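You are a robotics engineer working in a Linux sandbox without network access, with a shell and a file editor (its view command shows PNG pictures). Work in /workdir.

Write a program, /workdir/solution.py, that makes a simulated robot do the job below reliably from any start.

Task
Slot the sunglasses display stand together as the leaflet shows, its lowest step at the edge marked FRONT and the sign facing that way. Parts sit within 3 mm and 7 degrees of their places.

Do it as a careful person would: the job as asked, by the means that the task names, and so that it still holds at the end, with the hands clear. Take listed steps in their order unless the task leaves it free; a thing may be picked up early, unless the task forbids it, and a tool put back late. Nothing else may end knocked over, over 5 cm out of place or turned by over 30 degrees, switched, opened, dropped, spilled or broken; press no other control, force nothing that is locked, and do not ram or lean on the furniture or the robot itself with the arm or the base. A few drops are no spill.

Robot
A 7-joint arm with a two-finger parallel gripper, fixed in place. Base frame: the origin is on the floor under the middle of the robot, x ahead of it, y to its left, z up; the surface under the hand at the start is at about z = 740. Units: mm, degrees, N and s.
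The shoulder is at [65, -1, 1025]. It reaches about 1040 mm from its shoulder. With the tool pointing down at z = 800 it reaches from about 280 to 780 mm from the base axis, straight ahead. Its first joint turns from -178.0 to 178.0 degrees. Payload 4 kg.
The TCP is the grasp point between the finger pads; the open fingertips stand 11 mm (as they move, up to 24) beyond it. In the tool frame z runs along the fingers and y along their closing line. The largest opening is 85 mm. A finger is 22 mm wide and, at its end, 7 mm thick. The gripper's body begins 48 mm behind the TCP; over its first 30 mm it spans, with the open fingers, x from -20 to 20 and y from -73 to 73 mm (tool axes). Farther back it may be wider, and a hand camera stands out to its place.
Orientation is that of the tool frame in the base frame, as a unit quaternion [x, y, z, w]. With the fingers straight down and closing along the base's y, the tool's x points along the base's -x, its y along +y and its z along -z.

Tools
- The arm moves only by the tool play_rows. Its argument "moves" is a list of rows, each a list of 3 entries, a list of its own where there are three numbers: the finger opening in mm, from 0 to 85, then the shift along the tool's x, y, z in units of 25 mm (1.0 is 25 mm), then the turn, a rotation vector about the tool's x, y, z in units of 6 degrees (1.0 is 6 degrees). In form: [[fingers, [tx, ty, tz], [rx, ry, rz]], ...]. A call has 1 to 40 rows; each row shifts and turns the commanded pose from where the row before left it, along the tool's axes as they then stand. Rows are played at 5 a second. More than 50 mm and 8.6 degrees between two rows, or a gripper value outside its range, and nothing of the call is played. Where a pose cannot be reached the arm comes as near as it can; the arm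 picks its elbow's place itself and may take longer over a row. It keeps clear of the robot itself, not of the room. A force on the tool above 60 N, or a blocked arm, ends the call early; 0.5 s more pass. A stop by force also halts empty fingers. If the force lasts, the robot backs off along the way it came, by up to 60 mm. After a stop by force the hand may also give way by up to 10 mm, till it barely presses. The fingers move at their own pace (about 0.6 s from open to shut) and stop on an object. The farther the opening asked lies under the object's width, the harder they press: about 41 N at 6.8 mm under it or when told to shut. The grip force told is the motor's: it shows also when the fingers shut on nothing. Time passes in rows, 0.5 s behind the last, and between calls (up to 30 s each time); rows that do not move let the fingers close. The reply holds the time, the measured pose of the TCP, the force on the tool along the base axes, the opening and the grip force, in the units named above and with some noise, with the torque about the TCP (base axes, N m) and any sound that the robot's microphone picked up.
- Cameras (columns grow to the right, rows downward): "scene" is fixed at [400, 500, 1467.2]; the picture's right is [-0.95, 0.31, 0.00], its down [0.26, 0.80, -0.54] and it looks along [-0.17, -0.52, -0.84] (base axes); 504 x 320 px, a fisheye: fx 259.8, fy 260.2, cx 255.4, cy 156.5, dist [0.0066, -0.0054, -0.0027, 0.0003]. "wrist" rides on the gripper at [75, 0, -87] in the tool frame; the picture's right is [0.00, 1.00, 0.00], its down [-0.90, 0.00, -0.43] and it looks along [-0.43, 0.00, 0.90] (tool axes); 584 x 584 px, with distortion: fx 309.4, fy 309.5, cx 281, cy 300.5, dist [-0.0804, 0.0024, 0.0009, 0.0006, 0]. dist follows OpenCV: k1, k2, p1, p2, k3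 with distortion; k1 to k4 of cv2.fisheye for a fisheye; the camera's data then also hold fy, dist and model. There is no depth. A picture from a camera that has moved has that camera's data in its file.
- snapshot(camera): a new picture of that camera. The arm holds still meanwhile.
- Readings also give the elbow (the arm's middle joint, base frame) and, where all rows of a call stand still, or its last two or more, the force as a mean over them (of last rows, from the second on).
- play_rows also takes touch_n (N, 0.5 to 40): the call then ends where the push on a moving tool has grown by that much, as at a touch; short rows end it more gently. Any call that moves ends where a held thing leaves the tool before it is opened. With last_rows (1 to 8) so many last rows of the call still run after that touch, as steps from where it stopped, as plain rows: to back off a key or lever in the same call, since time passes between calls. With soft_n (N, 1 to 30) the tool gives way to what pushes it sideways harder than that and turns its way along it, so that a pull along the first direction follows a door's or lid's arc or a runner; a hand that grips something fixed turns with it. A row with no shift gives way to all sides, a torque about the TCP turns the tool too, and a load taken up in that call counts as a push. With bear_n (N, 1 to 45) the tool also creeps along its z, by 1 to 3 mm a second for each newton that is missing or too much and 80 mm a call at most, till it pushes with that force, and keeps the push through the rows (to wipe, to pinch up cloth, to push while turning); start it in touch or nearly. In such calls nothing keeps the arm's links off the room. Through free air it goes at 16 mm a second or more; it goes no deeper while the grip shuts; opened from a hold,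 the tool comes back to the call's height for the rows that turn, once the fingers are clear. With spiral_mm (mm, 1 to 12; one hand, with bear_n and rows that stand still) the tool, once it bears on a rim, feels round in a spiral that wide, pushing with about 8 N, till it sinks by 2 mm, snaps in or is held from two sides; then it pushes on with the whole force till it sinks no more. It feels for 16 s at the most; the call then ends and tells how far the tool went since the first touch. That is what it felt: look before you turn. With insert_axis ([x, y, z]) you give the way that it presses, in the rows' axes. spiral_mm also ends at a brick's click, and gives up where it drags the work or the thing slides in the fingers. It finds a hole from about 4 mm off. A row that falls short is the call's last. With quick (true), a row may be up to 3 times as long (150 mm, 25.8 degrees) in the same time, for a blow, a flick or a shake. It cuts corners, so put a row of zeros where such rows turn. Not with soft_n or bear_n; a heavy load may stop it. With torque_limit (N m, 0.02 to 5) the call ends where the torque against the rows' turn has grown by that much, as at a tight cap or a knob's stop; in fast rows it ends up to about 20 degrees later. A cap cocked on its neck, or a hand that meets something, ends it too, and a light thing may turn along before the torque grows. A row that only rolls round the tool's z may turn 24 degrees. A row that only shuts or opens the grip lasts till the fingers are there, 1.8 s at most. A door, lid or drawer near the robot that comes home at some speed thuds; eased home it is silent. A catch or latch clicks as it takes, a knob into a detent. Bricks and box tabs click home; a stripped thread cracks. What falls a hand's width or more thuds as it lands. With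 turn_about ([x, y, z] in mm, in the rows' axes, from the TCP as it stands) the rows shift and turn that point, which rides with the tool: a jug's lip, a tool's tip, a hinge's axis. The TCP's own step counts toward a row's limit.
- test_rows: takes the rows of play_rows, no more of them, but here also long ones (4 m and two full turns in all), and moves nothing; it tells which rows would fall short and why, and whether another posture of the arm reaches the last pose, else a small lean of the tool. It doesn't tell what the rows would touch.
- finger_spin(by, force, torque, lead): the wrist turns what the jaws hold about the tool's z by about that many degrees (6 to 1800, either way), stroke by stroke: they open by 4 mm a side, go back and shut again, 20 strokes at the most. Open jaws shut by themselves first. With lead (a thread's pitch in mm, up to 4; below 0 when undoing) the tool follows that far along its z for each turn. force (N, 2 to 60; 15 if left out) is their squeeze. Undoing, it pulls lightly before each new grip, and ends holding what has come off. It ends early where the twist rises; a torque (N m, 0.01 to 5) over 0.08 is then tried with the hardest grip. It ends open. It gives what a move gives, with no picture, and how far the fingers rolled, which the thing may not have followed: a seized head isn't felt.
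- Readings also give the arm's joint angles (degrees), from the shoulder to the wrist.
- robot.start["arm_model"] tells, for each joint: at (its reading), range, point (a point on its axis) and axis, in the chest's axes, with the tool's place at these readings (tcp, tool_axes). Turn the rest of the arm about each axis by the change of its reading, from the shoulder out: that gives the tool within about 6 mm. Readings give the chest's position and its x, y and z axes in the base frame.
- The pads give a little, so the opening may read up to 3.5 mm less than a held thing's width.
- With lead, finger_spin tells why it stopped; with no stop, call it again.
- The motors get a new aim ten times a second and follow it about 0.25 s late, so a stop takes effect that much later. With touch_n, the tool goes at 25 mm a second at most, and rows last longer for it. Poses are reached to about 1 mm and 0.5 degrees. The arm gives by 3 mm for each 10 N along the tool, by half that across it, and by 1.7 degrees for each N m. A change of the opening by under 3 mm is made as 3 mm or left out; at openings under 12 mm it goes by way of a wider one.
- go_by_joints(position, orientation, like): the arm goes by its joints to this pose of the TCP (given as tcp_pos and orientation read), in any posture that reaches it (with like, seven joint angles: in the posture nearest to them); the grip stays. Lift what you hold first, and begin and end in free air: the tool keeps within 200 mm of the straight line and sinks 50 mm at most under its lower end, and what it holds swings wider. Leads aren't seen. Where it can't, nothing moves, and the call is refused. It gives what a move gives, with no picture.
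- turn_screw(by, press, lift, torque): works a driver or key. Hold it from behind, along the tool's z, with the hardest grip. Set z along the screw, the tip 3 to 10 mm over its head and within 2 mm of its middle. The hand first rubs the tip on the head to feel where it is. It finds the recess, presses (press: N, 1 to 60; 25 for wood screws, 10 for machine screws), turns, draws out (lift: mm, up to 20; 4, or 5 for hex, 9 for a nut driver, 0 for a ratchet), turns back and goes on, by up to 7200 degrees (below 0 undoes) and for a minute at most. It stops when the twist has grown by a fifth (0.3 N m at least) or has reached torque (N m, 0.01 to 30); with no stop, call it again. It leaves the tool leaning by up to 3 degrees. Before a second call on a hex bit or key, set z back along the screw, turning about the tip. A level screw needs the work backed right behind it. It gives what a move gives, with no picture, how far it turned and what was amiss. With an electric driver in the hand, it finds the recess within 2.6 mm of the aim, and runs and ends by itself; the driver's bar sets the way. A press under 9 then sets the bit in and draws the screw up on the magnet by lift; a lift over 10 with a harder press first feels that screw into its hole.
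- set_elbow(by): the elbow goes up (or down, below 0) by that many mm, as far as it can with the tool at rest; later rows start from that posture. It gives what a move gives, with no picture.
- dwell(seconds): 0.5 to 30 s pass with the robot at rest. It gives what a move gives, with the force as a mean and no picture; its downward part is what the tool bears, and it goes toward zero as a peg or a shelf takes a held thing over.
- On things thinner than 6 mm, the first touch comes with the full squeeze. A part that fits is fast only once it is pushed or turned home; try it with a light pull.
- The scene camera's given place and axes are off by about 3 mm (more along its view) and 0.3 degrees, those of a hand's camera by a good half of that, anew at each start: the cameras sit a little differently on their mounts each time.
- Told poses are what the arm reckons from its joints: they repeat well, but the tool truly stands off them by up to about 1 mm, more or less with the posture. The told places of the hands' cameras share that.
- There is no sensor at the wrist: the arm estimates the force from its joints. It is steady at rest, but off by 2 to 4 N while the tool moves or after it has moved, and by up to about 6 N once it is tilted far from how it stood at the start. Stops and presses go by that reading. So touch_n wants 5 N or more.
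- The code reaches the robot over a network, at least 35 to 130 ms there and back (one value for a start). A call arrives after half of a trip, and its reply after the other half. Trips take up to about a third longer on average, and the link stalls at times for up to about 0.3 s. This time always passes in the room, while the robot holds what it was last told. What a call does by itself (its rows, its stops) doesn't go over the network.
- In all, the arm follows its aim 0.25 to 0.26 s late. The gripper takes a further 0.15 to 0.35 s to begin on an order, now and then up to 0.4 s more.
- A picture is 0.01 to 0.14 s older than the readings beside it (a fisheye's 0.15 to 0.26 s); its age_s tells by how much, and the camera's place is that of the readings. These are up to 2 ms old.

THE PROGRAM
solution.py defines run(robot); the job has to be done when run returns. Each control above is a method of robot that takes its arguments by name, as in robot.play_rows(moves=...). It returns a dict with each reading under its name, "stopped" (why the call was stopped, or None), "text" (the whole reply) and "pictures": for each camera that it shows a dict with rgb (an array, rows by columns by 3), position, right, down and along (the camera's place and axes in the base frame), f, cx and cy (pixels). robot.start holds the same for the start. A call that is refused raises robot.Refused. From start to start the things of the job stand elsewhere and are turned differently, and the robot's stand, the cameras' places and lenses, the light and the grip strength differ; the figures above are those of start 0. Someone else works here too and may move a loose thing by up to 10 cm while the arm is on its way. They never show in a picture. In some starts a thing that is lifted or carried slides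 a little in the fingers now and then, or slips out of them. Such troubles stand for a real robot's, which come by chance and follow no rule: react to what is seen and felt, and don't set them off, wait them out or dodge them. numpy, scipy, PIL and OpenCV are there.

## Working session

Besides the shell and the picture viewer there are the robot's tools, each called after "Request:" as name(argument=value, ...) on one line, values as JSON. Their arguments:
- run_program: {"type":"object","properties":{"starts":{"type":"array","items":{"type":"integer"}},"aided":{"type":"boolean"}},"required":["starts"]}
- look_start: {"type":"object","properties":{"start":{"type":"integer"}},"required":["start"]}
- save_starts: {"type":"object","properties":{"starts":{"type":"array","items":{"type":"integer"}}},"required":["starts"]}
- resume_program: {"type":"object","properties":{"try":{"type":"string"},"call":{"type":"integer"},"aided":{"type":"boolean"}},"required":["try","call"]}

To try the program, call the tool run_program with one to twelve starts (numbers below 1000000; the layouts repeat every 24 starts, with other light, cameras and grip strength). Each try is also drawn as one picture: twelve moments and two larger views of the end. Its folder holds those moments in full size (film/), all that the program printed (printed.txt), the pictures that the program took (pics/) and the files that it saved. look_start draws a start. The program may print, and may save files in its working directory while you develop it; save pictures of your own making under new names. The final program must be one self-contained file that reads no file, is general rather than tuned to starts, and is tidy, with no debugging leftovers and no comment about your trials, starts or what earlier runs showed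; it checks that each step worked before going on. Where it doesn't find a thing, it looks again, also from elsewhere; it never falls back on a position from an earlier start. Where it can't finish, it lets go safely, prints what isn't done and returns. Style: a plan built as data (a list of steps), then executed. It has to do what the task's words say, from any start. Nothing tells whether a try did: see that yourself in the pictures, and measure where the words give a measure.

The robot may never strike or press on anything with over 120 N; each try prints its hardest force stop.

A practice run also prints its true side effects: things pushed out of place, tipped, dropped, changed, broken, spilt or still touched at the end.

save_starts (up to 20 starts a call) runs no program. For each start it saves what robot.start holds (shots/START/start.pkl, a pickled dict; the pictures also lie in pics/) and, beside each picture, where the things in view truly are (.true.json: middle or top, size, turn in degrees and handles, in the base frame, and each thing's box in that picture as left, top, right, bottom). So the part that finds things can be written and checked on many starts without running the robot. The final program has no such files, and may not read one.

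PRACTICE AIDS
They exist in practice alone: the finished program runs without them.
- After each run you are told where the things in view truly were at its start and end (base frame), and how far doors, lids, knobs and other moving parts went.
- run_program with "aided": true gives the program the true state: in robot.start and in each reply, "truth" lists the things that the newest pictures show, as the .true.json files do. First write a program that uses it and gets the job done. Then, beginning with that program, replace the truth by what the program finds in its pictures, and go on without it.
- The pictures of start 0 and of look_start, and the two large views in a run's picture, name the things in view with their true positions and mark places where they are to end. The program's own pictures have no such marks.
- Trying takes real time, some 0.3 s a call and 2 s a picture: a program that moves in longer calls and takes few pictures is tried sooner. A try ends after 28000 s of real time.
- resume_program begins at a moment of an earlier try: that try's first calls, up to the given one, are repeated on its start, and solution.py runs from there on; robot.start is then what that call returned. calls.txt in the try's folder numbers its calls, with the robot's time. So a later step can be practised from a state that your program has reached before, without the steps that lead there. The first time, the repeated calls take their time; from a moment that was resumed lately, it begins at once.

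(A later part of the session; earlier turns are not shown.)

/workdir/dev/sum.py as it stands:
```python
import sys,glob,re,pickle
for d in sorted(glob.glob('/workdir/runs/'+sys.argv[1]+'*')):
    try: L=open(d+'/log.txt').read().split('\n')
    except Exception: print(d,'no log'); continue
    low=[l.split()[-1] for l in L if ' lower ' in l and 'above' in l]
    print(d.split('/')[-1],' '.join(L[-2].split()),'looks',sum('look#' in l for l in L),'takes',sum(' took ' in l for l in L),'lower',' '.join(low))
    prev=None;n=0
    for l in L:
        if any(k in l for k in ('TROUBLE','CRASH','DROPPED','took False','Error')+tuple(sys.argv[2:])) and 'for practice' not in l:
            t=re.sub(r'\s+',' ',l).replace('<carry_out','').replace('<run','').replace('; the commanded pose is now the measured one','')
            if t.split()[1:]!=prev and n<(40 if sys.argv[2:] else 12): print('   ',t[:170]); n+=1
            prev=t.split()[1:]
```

Request:
run_program(starts=[232,233,234,235,236,237,238,239,240,241,242,243])

```text
start 232: the program ran to its end; ended at 975 s after 690 calls; force stops 0; side effects: none; picture: runs/041_start232/film.png
truly, at the start (base frame, mm): stepped side middle [183.0, 641.0, 838.0], turned -148.0 degrees; stepped side middle [251.0, 683.0, 838.0], turned -148.0 degrees; cross rail middle [567.0, 171.0, 767.0], turned -39.0 degrees; red nose rest middle [377.0, 234.0, 750.0], turned -55.0 degrees; cross rail middle [604.0, 216.0, 767.0], turned -39.0 degrees; yellow nose rest middle [498.0, 122.0, 772.0], turned -66.0 degrees; cross rail middle [640.0, 261.0, 767.0], turned -39.0 degrees; blue nose rest middle [733.0, 124.0, 750.0], turned -104.0 degrees; header sign middle [111.0, 596.0, 785.0], turned -58.0 degrees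; left display stand parts board middle [179.0, 638.0, 757.0], turned -58.0 degrees; display base middle [406.0, 413.0, 749.0], turned -45.0 degrees
truly, at the end (base frame, mm): stepped side middle [456.0, 363.0, 832.0], turned -45.0 degrees; stepped side middle [357.0, 462.0, 832.0], turned -45.0 degrees; cross rail middle [428.0, 435.0, 862.0], turned 135.0 degrees; red nose rest middle [367.0, 373.0, 801.0], turned -45.0 degrees; cross rail middle [366.0, 373.0, 786.0], turned -45.0 degrees; yellow nose rest middle [397.0, 405.0, 839.0], turned 135.0 degrees; cross rail middle [397.0, 404.0, 824.0], turned 135.0 degrees; blue nose rest middle [429.0, 435.0, 877.0], turned -44.0 degrees; header sign middle [452.0, 459.0, 922.0], turned -45.0 degrees; display base middle [406.0, 413.0, 749.0], turned -45.0 degrees; display stand leaflet middle [587.0, 633.0, 873.0], turned -46.0 degrees; left display stand parts board middle [179.0, 638.0, 757.0], turned -58.0 degrees; right display stand parts board middle [580.0, 187.0, 751.0], turned -39.0 degrees
blue nose rest: a move was stopped in row 9: the held thing left the tool; the commanded pose is now the measured one
The stand is built.

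start 233: the program ran to its end; ended at 931 s after 674 calls; force stops 0; side effects: none; picture: runs/041_start233/film.png
truly, at the start (base frame, mm): stepped side middle [501.0, 462.0, 838.0], turned 171.0 degrees; stepped side middle [581.0, 450.0, 838.0], turned 171.0 degrees; cross rail middle [487.0, -175.0, 767.0], turned -91.0 degrees; red nose rest middle [564.0, -22.0, 750.0], turned 138.0 degrees; cross rail middle [545.0, -176.0, 767.0], turned -91.0 degrees; yellow nose rest middle [319.0, -294.0, 750.0], turned 40.0 degrees; cross rail middle [603.0, -177.0, 767.0], turned -91.0 degrees; blue nose rest middle [428.0, -268.0, 772.0], turned 100.0 degrees; header sign middle [417.0, 475.0, 785.0], turned -99.0 degrees; display base middle [529.0, 105.0, 749.0], turned -90.0 degrees; left display stand parts board middle [496.0, 463.0, 757.0], turned -99.0 degrees
truly, at the end (base frame, mm): stepped side middle [529.0, 35.0, 832.0], turned -90.0 degrees; stepped side middle [529.0, 175.0, 832.0], turned -90.0 degrees; cross rail middle [516.0, 106.0, 824.0], turned -90.0 degrees; red nose rest middle [473.0, 106.0, 801.0], turned 90.0 degrees; cross rail middle [473.0, 106.0, 786.0], turned 90.0 degrees; yellow nose rest middle [517.0, 106.0, 839.0], turned 90.0 degrees; cross rail middle [560.0, 105.0, 862.0], turned 90.0 degrees; blue nose rest middle [561.0, 105.0, 877.0], turned -89.0 degrees; header sign middle [595.0, 105.0, 922.0], turned -90.0 degrees; display base middle [529.0, 105.0, 749.0], turned -90.0 degrees; right display stand parts board middle [508.0, -175.0, 751.0], turned -91.0 degrees; display stand leaflet middle [817.0, 231.0, 873.0], turned -101.0 degrees
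The stand is built.

start 234: the program ran to its end; ended at 792 s after 612 calls; force stops 0; side effects: none; picture: runs/041_start234/film.png
truly, at the start (base frame, mm): stepped side middle [77.0, 732.0, 838.0], turned -129.0 degrees; stepped side middle [127.0, 794.0, 838.0], turned -129.0 degrees; cross rail middle [546.0, 245.0, 767.0], turned -55.0 degrees; red nose rest middle [497.0, 178.0, 772.0], turned 73.0 degrees; cross rail middle [594.0, 278.0, 767.0], turned -55.0 degrees; yellow nose rest middle [426.0, 196.0, 750.0], turned 131.0 degrees; cross rail middle [641.0, 312.0, 767.0], turned -55.0 degrees; blue nose rest middle [517.0, 219.0, 772.0], turned -69.0 degrees; header sign middle [23.0, 666.0, 785.0], turned -39.0 degrees; right display stand parts board middle [563.0, 256.0, 751.0], turned -55.0 degrees
truly, at the end (base frame, mm): stepped side middle [250.0, 569.0, 832.0], turned -45.0 degrees; stepped side middle [349.0, 469.0, 832.0], turned -45.0 degrees; cross rail middle [260.0, 480.0, 786.0], turned -45.0 degrees; red nose rest middle [260.0, 480.0, 801.0], turned 135.0 degrees; cross rail middle [291.0, 510.0, 824.0], turned -45.0 degrees; yellow nose rest middle [291.0, 510.0, 839.0], turned 134.0 degrees; cross rail middle [322.0, 541.0, 862.0], turned 135.0 degrees; blue nose rest middle [322.0, 541.0, 877.0], turned -45.0 degrees; header sign middle [346.0, 565.0, 922.0], turned -45.0 degrees; display base middle [300.0, 519.0, 749.0], turned -45.0 degrees; left display stand parts board middle [73.0, 728.0, 757.0], turned -39.0 degrees; display stand leaflet middle [460.0, 807.0, 873.0], turned -30.0 degrees
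The stand is built.

start 235: the program ran to its end; ended at 864 s after 627 calls; force stops 0; side effects: none; picture: runs/041_start235/film.png
truly, at the start (base frame, mm): stepped side middle [163.0, 653.0, 838.0], turned -129.0 degrees; stepped side middle [212.0, 716.0, 838.0], turned -129.0 degrees; cross rail middle [546.0, 207.0, 767.0], turned -41.0 degrees; red nose rest middle [542.0, 82.0, 772.0], turned -63.0 degrees; cross rail middle [585.0, 251.0, 767.0], turned -41.0 degrees; yellow nose rest middle [616.0, 399.0, 750.0], turned 113.0 degrees; cross rail middle [623.0, 294.0, 767.0], turned -41.0 degrees; blue nose rest middle [511.0, 125.0, 772.0], turned 10.0 degrees; header sign middle [110.0, 587.0, 785.0], turned -39.0 degrees; left display stand parts board middle [159.0, 649.0, 757.0], turned -39.0 degrees; display base middle [371.0, 448.0, 749.0], turned -45.0 degrees
truly, at the end (base frame, mm): stepped side middle [321.0, 498.0, 832.0], turned -45.0 degrees; stepped side middle [420.0, 399.0, 832.0], turned -45.0 degrees; cross rail middle [393.0, 470.0, 862.0], turned 135.0 degrees; red nose rest middle [331.0, 408.0, 801.0], turned 135.0 degrees; cross rail middle [331.0, 408.0, 786.0], turned -45.0 degrees; yellow nose rest middle [362.0, 439.0, 839.0], turned 135.0 degrees; cross rail middle [362.0, 439.0, 824.0], turned 135.0 degrees; blue nose rest middle [393.0, 471.0, 877.0], turned -45.0 degrees; header sign middle [417.0, 495.0, 922.0], turned -45.0 degrees; display base middle [371.0, 448.0, 749.0], turned -45.0 degrees; right display stand parts board middle [559.0, 221.0, 751.0], turned -41.0 degrees; left display stand parts board middle [159.0, 649.0, 757.0], turned -39.0 degrees; display stand leaflet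 middle [596.0, 659.0, 873.0], turned -56.0 degrees
red nose rest: the red nose rest is not in the fingers
The stand is built.

start 236: the program ran to its end; ended at 675 s after 496 calls; force stops 0; side effects: none; picture: runs/041_start236/film.png
truly, at the start (base frame, mm): stepped side middle [212.0, 670.0, 838.0], turned -137.0 degrees; stepped side middle [271.0, 725.0, 838.0], turned -137.0 degrees; cross rail middle [680.0, 157.0, 767.0], turned -71.0 degrees; red nose rest middle [626.0, 118.0, 772.0], turned 92.0 degrees; cross rail middle [735.0, 176.0, 767.0], turned -71.0 degrees; yellow nose rest middle [625.0, 204.0, 772.0], turned 65.0 degrees; cross rail middle [790.0, 195.0, 767.0], turned -71.0 degrees; blue nose rest middle [664.0, 44.0, 772.0], turned -159.0 degrees; header sign middle [150.0, 612.0, 785.0], turned -47.0 degrees; left display stand parts board middle [209.0, 666.0, 757.0], turned -47.0 degrees; display base middle [477.0, 413.0, 749.0], turned -45.0 degrees
truly, at the end (base frame, mm): stepped side middle [427.0, 463.0, 832.0], turned -45.0 degrees; stepped side middle [526.0, 363.0, 832.0], turned -45.0 degrees; cross rail middle [437.0, 373.0, 786.0], turned -45.0 degrees; red nose rest middle [437.0, 374.0, 801.0], turned 134.0 degrees; cross rail middle [468.0, 404.0, 824.0], turned -45.0 degrees; yellow nose rest middle [468.0, 404.0, 839.0], turned 134.0 degrees; cross rail middle [499.0, 435.0, 862.0], turned -45.0 degrees; blue nose rest middle [499.0, 435.0, 877.0], turned -45.0 degrees; header sign middle [523.0, 460.0, 922.0], turned -45.0 degrees; display base middle [477.0, 413.0, 749.0], turned -45.0 degrees; right display stand parts board middle [698.0, 163.0, 751.0], turned -71.0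 degrees; display stand leaflet middle [736.0, 610.0, 873.0], turned -47.0 degrees
blue nose rest: the blue nose rest is not in the fingers
The stand is built.

start 237: the program ran to its end; ended at 843 s after 614 calls; force stops 0; side effects: none; picture: runs/041_start237/film.png
truly, at the start (base frame, mm): stepped side middle [578.0, 469.0, 838.0], turned 171.0 degrees; stepped side middle [657.0, 456.0, 838.0], turned 171.0 degrees; cross rail middle [553.0, -196.0, 767.0], turned -90.0 degrees; red nose rest middle [519.0, -294.0, 772.0], turned 76.0 degrees; cross rail middle [611.0, -196.0, 767.0], turned -90.0 degrees; yellow nose rest middle [378.0, -273.0, 750.0], turned 162.0 degrees; cross rail middle [669.0, -196.0, 767.0], turned -90.0 degrees; blue nose rest middle [503.0, -141.0, 772.0], turned -143.0 degrees; header sign middle [495.0, 483.0, 785.0], turned -99.0 degrees; right display stand parts board middle [573.0, -196.0, 751.0], turned -90.0 degrees; display base middle [579.0, 105.0, 749.0], turned -90.0 degrees
truly, at the end (base frame, mm): stepped side middle [579.0, 35.0, 832.0], turned -90.0 degrees; stepped side middle [579.0, 175.0, 832.0], turned -90.0 degrees; cross rail middle [523.0, 105.0, 786.0], turned 90.0 degrees; red nose rest middle [524.0, 106.0, 801.0], turned -90.0 degrees; cross rail middle [566.0, 105.0, 824.0], turned 90.0 degrees; yellow nose rest middle [566.0, 106.0, 839.0], turned -90.0 degrees; cross rail middle [611.0, 105.0, 862.0], turned -90.0 degrees; blue nose rest middle [611.0, 105.0, 877.0], turned 91.0 degrees; header sign middle [645.0, 105.0, 922.0], turned -90.0 degrees; right display stand parts board middle [575.0, -196.0, 751.0], turned -90.0 degrees
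left side: the side does not sit in its place
The stand is built.

start 238: the program ran to its end; ended at 664 s after 485 calls; force stops 0; side effects: none; picture: runs/041_start238/film.png
truly, at the start (base frame, mm): stepped side middle [523.0, 451.0, 838.0], turned -167.0 degrees; stepped side middle [601.0, 468.0, 838.0], turned -167.0 degrees; cross rail middle [472.0, -206.0, 767.0], turned -87.0 degrees; red nose rest middle [435.0, -131.0, 772.0], turned 30.0 degrees; cross rail middle [530.0, -203.0, 767.0], turned -87.0 degrees; yellow nose rest middle [364.0, -136.0, 772.0], turned -120.0 degrees; cross rail middle [588.0, -201.0, 767.0], turned -87.0 degrees; blue nose rest middle [557.0, -183.0, 772.0], turned -75.0 degrees; header sign middle [440.0, 432.0, 785.0], turned -77.0 degrees; display base middle [529.0, 55.0, 749.0], turned -90.0 degrees; right display stand parts board middle [492.0, -205.0, 751.0], turned -87.0 degrees
truly, at the end (base frame, mm): stepped side middle [529.0, 125.0, 832.0], turned -90.0 degrees; stepped side middle [529.0, -15.0, 832.0], turned -90.0 degrees; cross rail middle [561.0, 55.0, 862.0], turned -90.0 degrees; red nose rest middle [473.0, 55.0, 801.0], turned 90.0 degrees; cross rail middle [473.0, 55.0, 786.0], turned 90.0 degrees; yellow nose rest middle [517.0, 55.0, 839.0], turned 90.0 degrees; cross rail middle [517.0, 55.0, 824.0], turned -90.0 degrees; blue nose rest middle [561.0, 56.0, 877.0], turned 90.0 degrees; header sign middle [595.0, 56.0, 922.0], turned -90.0 degrees; display base middle [529.0, 55.0, 749.0], turned -90.0 degrees; right display stand parts board middle [491.0, -205.0, 751.0], turned -87.0 degrees; display stand leaflet middle [837.0, 126.0, 873.0], turned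 -90.0 degrees
The stand is built.

start 239: the program ran to its end; ended at 883 s after 650 calls; force stops 0; side effects: none; picture: runs/041_start239/film.png
truly, at the start (base frame, mm): stepped side middle [149.0, 691.0, 838.0], turned -114.0 degrees; stepped side middle [182.0, 764.0, 838.0], turned -114.0 degrees; cross rail middle [595.0, 229.0, 767.0], turned -46.0 degrees; red nose rest middle [757.0, 378.0, 750.0], turned -167.0 degrees; cross rail middle [637.0, 270.0, 767.0], turned -46.0 degrees; yellow nose rest middle [494.0, 193.0, 772.0], turned -140.0 degrees; cross rail middle [678.0, 310.0, 767.0], turned -46.0 degrees; blue nose rest middle [552.0, 83.0, 750.0], turned 157.0 degrees; header sign middle [114.0, 614.0, 785.0], turned -24.0 degrees; right display stand parts board middle [610.0, 243.0, 751.0], turned -46.0 degrees
truly, at the end (base frame, mm): stepped side middle [392.0, 498.0, 832.0], turned -45.0 degrees; stepped side middle [491.0, 399.0, 832.0], turned -45.0 degrees; cross rail middle [432.0, 440.0, 824.0], turned 135.0 degrees; red nose rest middle [402.0, 409.0, 801.0], turned -45.0 degrees; cross rail middle [402.0, 409.0, 786.0], turned -45.0 degrees; yellow nose rest middle [432.0, 440.0, 839.0], turned 135.0 degrees; cross rail middle [463.0, 471.0, 862.0], turned -45.0 degrees; blue nose rest middle [463.0, 471.0, 877.0], turned 135.0 degrees; header sign middle [488.0, 495.0, 922.0], turned -45.0 degrees; display base middle [441.0, 448.0, 749.0], turned -45.0 degrees; right display stand parts board middle [610.0, 243.0, 751.0], turned -46.0 degrees; display stand leaflet middle [690.0, 614.0, 873.0], turned -26.0 degrees
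right side: the side does not sit in its place
The stand is built.

start 240: the program ran to its end; ended at 1262 s after 872 calls; force stops 0; side effects: none; picture: runs/041_start240/film.png
truly, at the start (base frame, mm): stepped side middle [103.0, 675.0, 838.0], turned -116.0 degrees; stepped side middle [138.0, 747.0, 838.0], turned -116.0 degrees; cross rail middle [519.0, 239.0, 767.0], turned -51.0 degrees; red nose rest middle [447.0, 171.0, 772.0], turned 33.0 degrees; cross rail middle [564.0, 275.0, 767.0], turned -51.0 degrees; yellow nose rest middle [722.0, 335.0, 750.0], turned 13.0 degrees; cross rail middle [609.0, 312.0, 767.0], turned -51.0 degrees; blue nose rest middle [501.0, 130.0, 772.0], turned -53.0 degrees; header sign middle [66.0, 598.0, 785.0], turned -26.0 degrees; left display stand parts board middle [101.0, 670.0, 757.0], turned -26.0 degrees; display base middle [335.0, 484.0, 749.0], turned -45.0 degrees
truly, at the end (base frame, mm): stepped side middle [286.0, 533.0, 832.0], turned -45.0 degrees; stepped side middle [384.0, 434.0, 832.0], turned -45.0 degrees; cross rail middle [295.0, 444.0, 786.0], turned -45.0 degrees; red nose rest middle [295.0, 444.0, 801.0], turned 134.0 degrees; cross rail middle [326.0, 475.0, 824.0], turned -45.0 degrees; yellow nose rest middle [326.0, 475.0, 839.0], turned 135.0 degrees; cross rail middle [357.0, 506.0, 862.0], turned 135.0 degrees; blue nose rest middle [357.0, 506.0, 877.0], turned 134.0 degrees; header sign middle [381.0, 530.0, 922.0], turned -45.0 degrees; right display stand parts board middle [533.0, 250.0, 751.0], turned -51.0 degrees
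right side: the side does not sit in its place
top rail: a move was stopped in row 6: the held thing left the tool; the commanded pose is now the measured one
top rail: the rail is not in the fingers
yellow nose rest: a move was stopped in row 15: the arm was blocked; the commanded pose is now the measured one
The stand is built.

start 241: the program ran to its end; ended at 930 s after 664 calls; force stops 0; side effects: none; picture: runs/041_start241/film.png
truly, at the start (base frame, mm): stepped side middle [218.0, 654.0, 838.0], turned -152.0 degrees; stepped side middle [289.0, 692.0, 838.0], turned -152.0 degrees; cross rail middle [610.0, 214.0, 767.0], turned -63.0 degrees; red nose rest middle [538.0, 244.0, 772.0], turned -49.0 degrees; cross rail middle [661.0, 240.0, 767.0], turned -63.0 degrees; yellow nose rest middle [674.0, 279.0, 772.0], turned -165.0 degrees; cross rail middle [713.0, 266.0, 767.0], turned -63.0 degrees; blue nose rest middle [521.0, 188.0, 772.0], turned 166.0 degrees; header sign middle [143.0, 614.0, 785.0], turned -62.0 degrees; display base middle [441.0, 448.0, 749.0], turned -45.0 degrees; left display stand parts board middle [214.0, 652.0, 757.0], turned -62.0 degrees; right display stand parts board middle [627.0, 223.0, 751.0], turned -63.0 degrees
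truly, at the end (base frame, mm): stepped side middle [491.0, 399.0, 832.0], turned -45.0 degrees; stepped side middle [392.0, 498.0, 832.0], turned -45.0 degrees; cross rail middle [402.0, 410.0, 786.0], turned 135.0 degrees; red nose rest middle [402.0, 410.0, 801.0], turned 135.0 degrees; cross rail middle [433.0, 439.0, 824.0], turned -45.0 degrees; yellow nose rest middle [433.0, 439.0, 839.0], turned 135.0 degrees; cross rail middle [464.0, 470.0, 862.0], turned 135.0 degrees; blue nose rest middle [464.0, 470.0, 877.0], turned -45.0 degrees; header sign middle [488.0, 495.0, 922.0], turned -45.0 degrees; display base middle [441.0, 448.0, 749.0], turned -45.0 degrees; left display stand parts board middle [214.0, 652.0, 757.0], turned -62.0 degrees
yellow nose rest: a move was stopped in row 5: the held thing left the tool; the commanded pose is now the measured one
The stand is built.

start 242: the program ran to its end; ended at 644 s after 480 calls; force stops 0; side effects: none; picture: runs/041_start242/film.png
truly, at the start (base frame, mm): stepped side middle [170.0, 666.0, 838.0], turned -135.0 degrees; stepped side middle [227.0, 723.0, 838.0], turned -135.0 degrees; cross rail middle [513.0, 231.0, 767.0], turned -30.0 degrees; red nose rest middle [435.0, 221.0, 772.0], turned -179.0 degrees; cross rail middle [542.0, 281.0, 767.0], turned -30.0 degrees; yellow nose rest middle [404.0, 251.0, 772.0], turned -149.0 degrees; cross rail middle [571.0, 331.0, 767.0], turned -30.0 degrees; blue nose rest middle [509.0, 119.0, 772.0], turned -85.0 degrees; header sign middle [111.0, 606.0, 785.0], turned -45.0 degrees; right display stand parts board middle [523.0, 248.0, 751.0], turned -30.0 degrees
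truly, at the end (base frame, mm): stepped side middle [286.0, 533.0, 832.0], turned -45.0 degrees; stepped side middle [385.0, 434.0, 832.0], turned -45.0 degrees; cross rail middle [357.0, 505.0, 862.0], turned -45.0 degrees; red nose rest middle [295.0, 445.0, 801.0], turned 134.0 degrees; cross rail middle [326.0, 474.0, 824.0], turned 135.0 degrees; yellow nose rest middle [327.0, 474.0, 839.0], turned 135.0 degrees; cross rail middle [296.0, 444.0, 786.0], turned 135.0 degrees; blue nose rest middle [357.0, 505.0, 877.0], turned 135.0 degrees; header sign middle [382.0, 529.0, 922.0], turned -45.0 degrees; display base middle [335.0, 484.0, 749.0], turned -45.0 degrees; right display stand parts board middle [523.0, 247.0, 751.0], turned -30.0 degrees; left display stand parts board middle [167.0, 663.0, 757.0], turned -45.0 degrees; display stand leaflet middle [549.0, 724.0, 873.0], turned -39.0 degrees
The stand is built.

start 243: the program ran to its end; ended at 822 s after 608 calls; force stops 0; side effects: none; picture: runs/041_start243/film.png
truly, at the start (base frame, mm): stepped side middle [113.0, 756.0, 838.0], turned -138.0 degrees; stepped side middle [173.0, 809.0, 838.0], turned -138.0 degrees; cross rail middle [546.0, 315.0, 767.0], turned -49.0 degrees; red nose rest middle [584.0, 224.0, 772.0], turned -141.0 degrees; cross rail middle [589.0, 353.0, 767.0], turned -49.0 degrees; yellow nose rest middle [597.0, 108.0, 750.0], turned -32.0 degrees; cross rail middle [633.0, 391.0, 767.0], turned -49.0 degrees; blue nose rest middle [528.0, 230.0, 772.0], turned -65.0 degrees; header sign middle [50.0, 699.0, 785.0], turned -48.0 degrees; display base middle [371.0, 519.0, 749.0], turned -45.0 degrees; right display stand parts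 board middle [561.0, 328.0, 751.0], turned -49.0 degrees
truly, at the end (base frame, mm): stepped side middle [321.0, 569.0, 832.0], turned -45.0 degrees; stepped side middle [420.0, 470.0, 832.0], turned -45.0 degrees; cross rail middle [331.0, 480.0, 786.0], turned -45.0 degrees; red nose rest middle [331.0, 480.0, 801.0], turned -46.0 degrees; cross rail middle [362.0, 511.0, 824.0], turned 135.0 degrees; yellow nose rest middle [361.0, 511.0, 839.0], turned -46.0 degrees; cross rail middle [393.0, 541.0, 862.0], turned 135.0 degrees; blue nose rest middle [393.0, 541.0, 877.0], turned 135.0 degrees; header sign middle [417.0, 565.0, 922.0], turned -45.0 degrees; display base middle [371.0, 519.0, 749.0], turned -45.0 degrees; right display stand parts board middle [560.0, 327.0, 751.0], turned -49.0 degrees; display stand leaflet middle [625.0, 669.0, 873.0], turned -43.0 degrees
The stand is built.
```

```bash
cd /workdir/dev; cat lg.sh; python3 sum.py 041 | head -120
```

```text
lg () 
{ 
    awk -v a=$2 -v b=$3 '$1>=a && $1<=b' ../runs/$1/log.txt | grep -v "fit rated" | sed 's/  */ /g' | cut -c1-${4:-170}
}
041_start232 975.2 END 9 looks 78 takes 13 lower 1.4 0.3 0.1 0.2 0.9 -1.2 1.6 2.4 2.6 1.8 1.8 1.0
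     706.5 TROUBLE reach<follow<travel<aim_at a move was stopped in row 9: the held thing left the tool
041_start233 930.5 END 9 looks 75 takes 13 lower 0.2 1.1 0.3 14.8 15.0 0.2 0.2 2.9 -0.1 0.1 0.7 -1.1 0.8 0.2 -1.0
041_start234 791.7 END 9 looks 64 takes 11 lower 1.7 -0.3 0.5 -0.8 0.4 -1.1 0.0 0.6 0.7 1.3 -1.2
041_start235 864.4 END 9 looks 76 takes 12 lower 0.7 12.2 2.9 -2.3 0.6 -1.0 2.1 4.2 -1.0 1.4 0.7 5.3
     364.5 TROUBLE expect_load<take<carry<advance the red nose rest is not in the fingers
041_start236 675.0 END 9 looks 61 takes 10 lower 1.0 0.2 0.1 0.1 -0.0 0.2 0.4 -0.1 14.8 -0.2
     453.5 TROUBLE expect_load<take<carry<advance the blue nose rest is not in the fingers
041_start237 842.8 END 9 looks 74 takes 13 lower -0.1 0.2 1.7 -0.0 -0.2 0.1 1.2 1.5 -0.9 0.7 0.4 -0.6
     115.1 TROUBLE accept<put<carry<advance the side does not sit in its place
     421.5 took False
041_start238 663.8 END 9 looks 58 takes 10 lower 5.4 1.6 0.1 -1.5 -0.3 0.2 0.6 0.1 -1.2
     162.3 took False
041_start239 883.1 END 9 looks 81 takes 13 lower 1.3 10.5 1.5 1.7 0.7 -0.2 0.2 0.3 0.0 0.3 1.6 0.7 0.1 -0.5
     142.9 TROUBLE accept<put<carry<advance the side does not sit in its place
041_start240 1261.9 END 9 looks 105 takes 16 lower 1.4 1.0 2.5 0.2 1.1 -0.2 0.9 0.0 1.4 0.5 -0.4 -0.0 0.5 22.7 22.2 22.2 7.2
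     140.8 TROUBLE accept<put<carry<advance the side does not sit in its place
     321.7 TROUBLE reach<follow<travel<aim_at a move was stopped in row 6: the held thing left the tool
     412.1 TROUBLE expect_load<take<carry<advance the rail is not in the fingers
     725.6 TROUBLE feel<travel<aim_at<put a move was stopped in row 15: the arm was blocked
041_start241 929.9 END 9 looks 82 takes 12 lower 3.0 2.2 -0.7 1.5 -1.4 0.9 2.3 -0.3 0.6 3.4 -0.7
     527.7 TROUBLE reach<follow<travel<aim_at a move was stopped in row 5: the held thing left the tool
041_start242 643.9 END 9 looks 60 takes 10 lower 1.3 10.2 12.4 0.9 0.6 0.4 -0.0 0.4 0.4 0.5 -2.4
     293.9 took False
041_start243 822.5 END 9 looks 66 takes 11 lower 12.9 1.4 -0.4 0.5 -1.9 0.2 0.2 3.4 -0.4 0.6 0.4 -0.9
```

```bash
cd /workdir; ls; ls tries 2>/dev/null | tail -20; wc -l src/*.py
```

```text
dev
pics
runs
shots
solution.py
src
src_v1
src_v2
src_v3
src_v4
src_v5
src_v6
src_v7
start0
    19 src/00_head.py
   190 src/10_geometry.py
   171 src/20_kit.py
   186 src/30_vision.py
   279 src/35_finding.py
   195 src/40_arm.py
    98 src/45_plan.py
   232 src/50_scene.py
   246 src/55_moves.py
   495 src/60_survey.py
   304 src/70_job.py
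  2415 total
```

```bash
cd /workdir/dev; . lg.sh; lg 041_start240 640 800 220; ls ../runs/041_start240
```

```text
 640.0 swing follow [0.2 0.3] [ 74. 26. -1. 107. 15. 36. 14.] 
 641.6 swing follow [0.8 0.2] [ 76. 24. -0. 112. 22. 30. -3.] 
 643.4 swing follow [0.2 0.1] [ 79. 23. -0. 116. 31. 25. -22.] 
 644.9 swing follow [0.4 0.1] [ 82. 22. 0. 119. 39. 24. -37.] 
 646.8 swing follow [0.4 0.3] [ 85. 22. 0. 122. 50. 23. -57.] 
 648.5 swing follow [0.6 0.1] [ 87. 22. -1. 124. 61. 24. -75.] 
 650.1 swing follow [0.6 0.1] [ 91. 22. 0. 125. 70. 26. -91.] 
 651.9 swing follow [0.6 0.2] [ 96. 23. 0. 127. 77. 30. -111.] 
 651.9 NO SWING follow [12.2 9.9] [ 96. 23. 0. 127. 77. 30. -111.] [ 101. 25. -0. 128. 80. 36. -128.]
 653.0 NO SWING follow [15.8 12.5] [ 94. 26. -9. 127. 81. 40. -128.] [ 108. 29. -0. 127. 79. 44. -144.]
 654.5 went 1 [141. 432. 888.] q [ 94. 30. -18. 126. 82. 53. -147.] w 30.4
 654.5 look#61 look_at<looks<confirm
 654.5 fit shows_home BASE 7 [-1.35 1.44 0. 0. 0. -0.07] 1354 0.85 0.83 ok
 654.5 fit shows_home REST 1 [-0.58 -0.77 0.67 -0.13 0.31 -0.2 ] 98 0.86 0.77 ok
 654.5 DONE red nose rest
 654.5 NO SWING follow [40.1 2.6] [ 94. 30. -18. 126. 82. 53. -147.] [ 100. 26. -0. 128. 81. 39. -140.]
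 657.8 swing follow [0.7 0.2] [ 91. 24. -2. 128. 81. 36. -134.] 
 659.0 swing follow [0.7 0.2] [ 86. 22. -1. 128. 80. 32. -128.] 
 660.3 swing follow [0.1 0.2] [ 79. 21. 0. 126. 76. 27. -118.] 
 661.9 swing follow [0.3 0.1] [ 70. 20. -1. 124. 68. 24. -104.] 
 663.5 swing follow [0.4 0.2] [ 65. 21. 1. 120. 56. 21. -87.] 
 665.1 swing follow [0.7 0.1] [ 60. 21. 0. 116. 44. 21. -71.] 
 666.8 swing follow [0.6 0.3] [ 54. 23. 0. 112. 31. 23. -54.] 
 668.3 swing follow [0.5 0.2] [ 48. 25. -1. 106. 21. 27. -40.] 
 669.7 swing follow [1.2 0.3] [ 43. 28. -0. 98. 13. 32. -29.] 
 670.8 swing follow [0.6 0.3] [ 39. 31. -0. 90. 9. 39. -22.] 
 671.9 swing follow [0.2 0.3] [ 36. 34. -2. 83. 7. 45. -18.] 
 675.4 swing follow [0.3 0.1] [ 33. 51. -0. 72. 5. 41. -14.] 
 675.4 went 2 [635. 357. 825.] q [ 33. 51. -0. 72. 5. 41. -14.] w 30.4
 675.4 look#62 look_at<looks<inspect_rest
 677.0 swing follow [0.7 0.3] [28. 51. 0. 70. 1. 44. -3.] 
 678.4 went 1 [693. 258. 832.] q [20. 54. -3. 61. 1. 54. 8.] w 30.4
 678.4 look#63 look_at<looks<inspect_rest
 678.4 settle yellow nose rest True [721.3 335.1 750.4] up [-0.95 -0. -0.33]
 678.4 transfer yellow nose rest lean [6. 0.] > [ 6. -0.] w 20 29 tcp in part [-17. -0. 9.] lift [ 0. 0. 32.] to table [605. 45. 757.] up [-0.9 0. -0.3]
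 680.6 grip 29 -> 30.4 0.0
 681.9 went 1 [711. 332. 830.] q [ 28. 67. 3. 32. -1. 75. -14.] w 30.4
 681.9 look#64 reach_for<carry<advance
 681.9 fit reach_for REST 1 [-0.1 0.25 0.04 0. 0.03 -0.18] 78 0.98 0.97 ok
 681.9 took True
 685.9 play glide<feel<take 11 z 769.5 aim 770.3 F [-0.7, 1.2, -0.2] w 30.4 0.0 []
 687.1 grip 0 -> 19.9 42.0
 688.9 play glide<feel<lift 6 z 802.2 aim 802.3 F [0.2, -0.5, -0.8] w 19.9 42.1 []
 698.6 went 2 [595. 54. 790.] q [ -4. 50. -13. 80. 6. 55. 127.] w 19.9
 698.6 look#65 aim_at<put<carry
 698.6 fit hold [ 0.3 -0.14 0.15 0.07 -0.28 -0.16] 53 0.71 0.51
 698.6 fit hold [-0.67 -0.13 1.1 0.11 -4.17 -0.18] 50 0.88 0.85
 698.6 fit hold [-0.53 -0.13 0.43 0.1 -8.54 -0.14] 50 0.86 0.85
 698.6 hold [-0.49 -0.12 1.03] [ 0.13 -4.17 -0.16]
 702.0 went 2 [596. 54. 791.] q [ -6. 52. -15. 76. 4. 59. 129.] w 19.9
 702.0 look#66 aim_at<put<carry
 702.0 fit hold [-0.15 0.08 -0.06 -0.08 -0.15 0.11] 50 0.72 0.48
 702.0 fit hold [-0.5 0.07 0.14 -0.06 -2.31 0.08] 50 0.9 0.85
 702.0 fit hold [-0.29 0.07 -0.38 -0.1 -4.19 0.12] 50 0.86 0.85
 702.0 hold [-0.36 0.06 0.05] [-0.07 -2.31 0.07]
 702.0 slow path 3.9
 709.7 play glide<feel<travel 15 z 860.9 aim 860.6 F [-0.1, 1.6, -0.3] w 19.9 41.9 []
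 709.7 slow path 4.0
 717.3 play glide<feel<travel 15 z 931.3 aim 930.6 F [0.0, 0.8, -0.4] w 19.9 41.2 []
 717.3 slow path 4.4
 725.6 play glide<feel<travel 15 stopped in row 15: the arm was blocked; the commanded pose is now the z 999.3 aim 1000.6 F [-1.8, -0.7, 0.4] w 19.9 41.6 []
 725.6 TROUBLE feel<travel<aim_at<put a move was stopped in row 15: the arm was blocked; the commanded pose is now the measured one
 725.6 look#67 free_hand<carry_out<run
 725.6 fit hold [0.06 0.23 0.01 0.01 0. 0.02] 50 0.88 0.85
 725.6 hold [0.06 0.23 0.02] [0.01 0. 0.02]
 746.2 went 3 [591. 64. 790.] q [ 23. 47. 14. 88. 3. 45. -90.] w 19.9
 746.2 look#68 aim_at<put<free_hand
 746.2 fit hold [-0.13 -0.33 -0.12 -0.13 0.18 0.08] 49 0.49 0.32
 746.2 fit hold [ 0.61 -0.34 -2.03 -0.11 3.97 0.05] 53 0.83 0.81
 746.2 fit hold [ 0.66 -0.22 -2.15 0.02 5.98 -0.1 ] 52 0.83 0.81
 746.2 hold [ 0.76 -0.35 -1.84] [-0.12 3.97 0.03]
 747.4 went 1 [590. 64. 789.] q [ 19. 46. 12. 89. 1. 45. -86.] w 19.9
 747.4 look#69 aim_at<put<free_hand
 747.4 fit hold [ 0.09 -0.11 0.01 -0.11 0.21 0.08] 53 0.84 0.75
 747.4 fit hold [ 0.3 -0.11 -0.21 -0.1 1.32 0.08] 53 0.85 0.75
 747.4 fit hold [ 0.28 -0.11 -0.14 -0.09 2.07 0.06] 53 0.87 0.77
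 747.4 hold [ 0.08 -0.12 0.03] [-0.12 0.21 0.06]
 749.9 play glide<feel<put 4 z 773.0 aim 773.8 F [-1.4, -0.5, -1.0] w 19.9 41.5 []
 754.0 play glide<feel<lower 9 stopped in row 5: the force on the tool changed by as much as was aske z 770.2 aim 756.8 F [-1.4, -0.7, -0.6] w 19.9 42.1 []
 755.2 play glide<lower<put 3 z 770.2 aim 766.3 F [-3.7, -1.0, 6.4] w 19.9 41.4 []
 756.2 play glide<lower<put 2 z 770.2 aim 769.5 F [-2.1, -0.8, 1.8] w 19.9 42.0 []
 756.2 lower True above home 1.4
 757.8 grip 29 -> 29.0 0.0
 762.0 grip 30 -> 28.7 0.1
 764.6 swing follow [0.9 0.3] [ 28. 28. 1. 105. 12. 41. -81.] 
 765.7 swing follow [0.7 0.1] [ 35. 24. 1. 109. 13. 40. -76.] 
 766.9 swing follow [0.7 0.3] [ 42. 19. 0. 112. 13. 40. -71.] 
 768.0 swing follow [0.6 0.3] [ 50. 16. -0. 112. 14. 42. -67.] 
 769.1 swing follow [0.9 0.1] [ 57. 14. -1. 111. 13. 43. -61.] 
 770.3 swing follow [0.7 0.2] [ 64. 13. -2. 109. 13. 45. -56.] 
 773.9 went 1 [ 70. 583. 1065.] q [ 77. 26. -22. 75. 16. 63. -18.] w 29.0
 773.9 look#70 look_at<survey<carry_out
 776.7 went 1 [ 319. 432. 1078.] q [ 48. 19. -14. 79. 4. 72. 2.] w 29.0
 776.7 look#71 look_at<survey<carry_out
 780.0 went 1 [ 460. 211. 1077.] q [28. 11. -0. 90. 1. 67. -5.] w 29.0
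 780.0 look#72 look_at<survey<carry_out
 780.0 fit find_base BASE 7 [ 1.18 -2.02 0. 0. 0. -0.01] 3508 0.89 0.89 ok
 780.0 fit find_fixtures LEAFLET 1 [0.42 1.16 0. 0. 0. 0.61] 164 0.79 0.38 ok
 780.0 fit find_fixtures RAIL_BOARD 1 [-1.01 1.89 0. 0. 0. -0.12] 767 0.73 0.65 ok
 780.0 fit find_fixtures SIDE_BOARD 1 [-2.71 1.08 0. 0. 0. 0.16] 726 0.7 0.65 ok
 780.0 fit spot_in_holder SIGN 1 [ 0.28 -0.66 0. -1.22 0. 0.23] 281 0.94 0.92 ok
 780.0 fit shows_home BASE 7 [0.01 0. 0. 0. 0. 0. ] 3470 0.9 0.9 ok
 780.0 fit shows_home REST 1 [-0.58 0.08 0.24 0.45 -0.15 0.47] 235 0.91 0.87 ok
 780.0 fit shows_home BASE 7 [ 0. 0. 0. 0. 0. -0.] 3469 0.9 0.9 ok
 780.0 fit shows_home RAIL 1 [ 0.12 0.09 -0.38 -0.07 -0.17 0.07] 425 0.89 0.59 ok
 780.0 fit shows_home BASE 7 [ 0. 0. 0. 0. 0. -0.] 3469 0.9 0.9 ok
 780.0 fit shows_home RAIL 1 [0.46 0.23 0.5 0.68 0.15 0.11] 549 0.84 0.58 ok
 780.0 survey [('base', [335.0, 483.0], -45), ('wall', [751.0, 69.0], -45), ('leaflet', [434.0, 679.0], -54), ('rail board', [533.0, 250.0], -51), ('side board', [102.0, 674.0], -27)] [('sign', [66.0, 602.0, 785.0]), ('y
 780.0 slow survey 6.9
 789.3 went 1 [542. 105. 842.] q [16. 38. 6. 93. -5. 50. -1.] w 29.0
 789.3 look#73 look_at<looks<inspect_rest
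 791.5 swing follow [0.4 0.1] [ 8. 33. -0. 103. -4. 38. 10.] 
 793.2 swing follow [0.6 0.3] [ 5. 30. 0. 111. -13. 30. 29.] 
 794.8 swing follow [0.6 0.2] [ 1. 28. -1. 115. -21. 25. 44.] 
 796.5 swing follow [0.2 0.3] [ -1. 28. 0. 118. -34. 23. 63.] 
 798.2 swing follow [0.2 0.1] [ -3. 27. 1. 120. -43. 23. 77.] 
 799.9 swing follow [0.6 0.4] [ -8. 27. -0. 122. -53. 23. 94.] 
calls.txt
film
film.png
log.txt
pics
printed.txt
shots.pkl
solution.py
```

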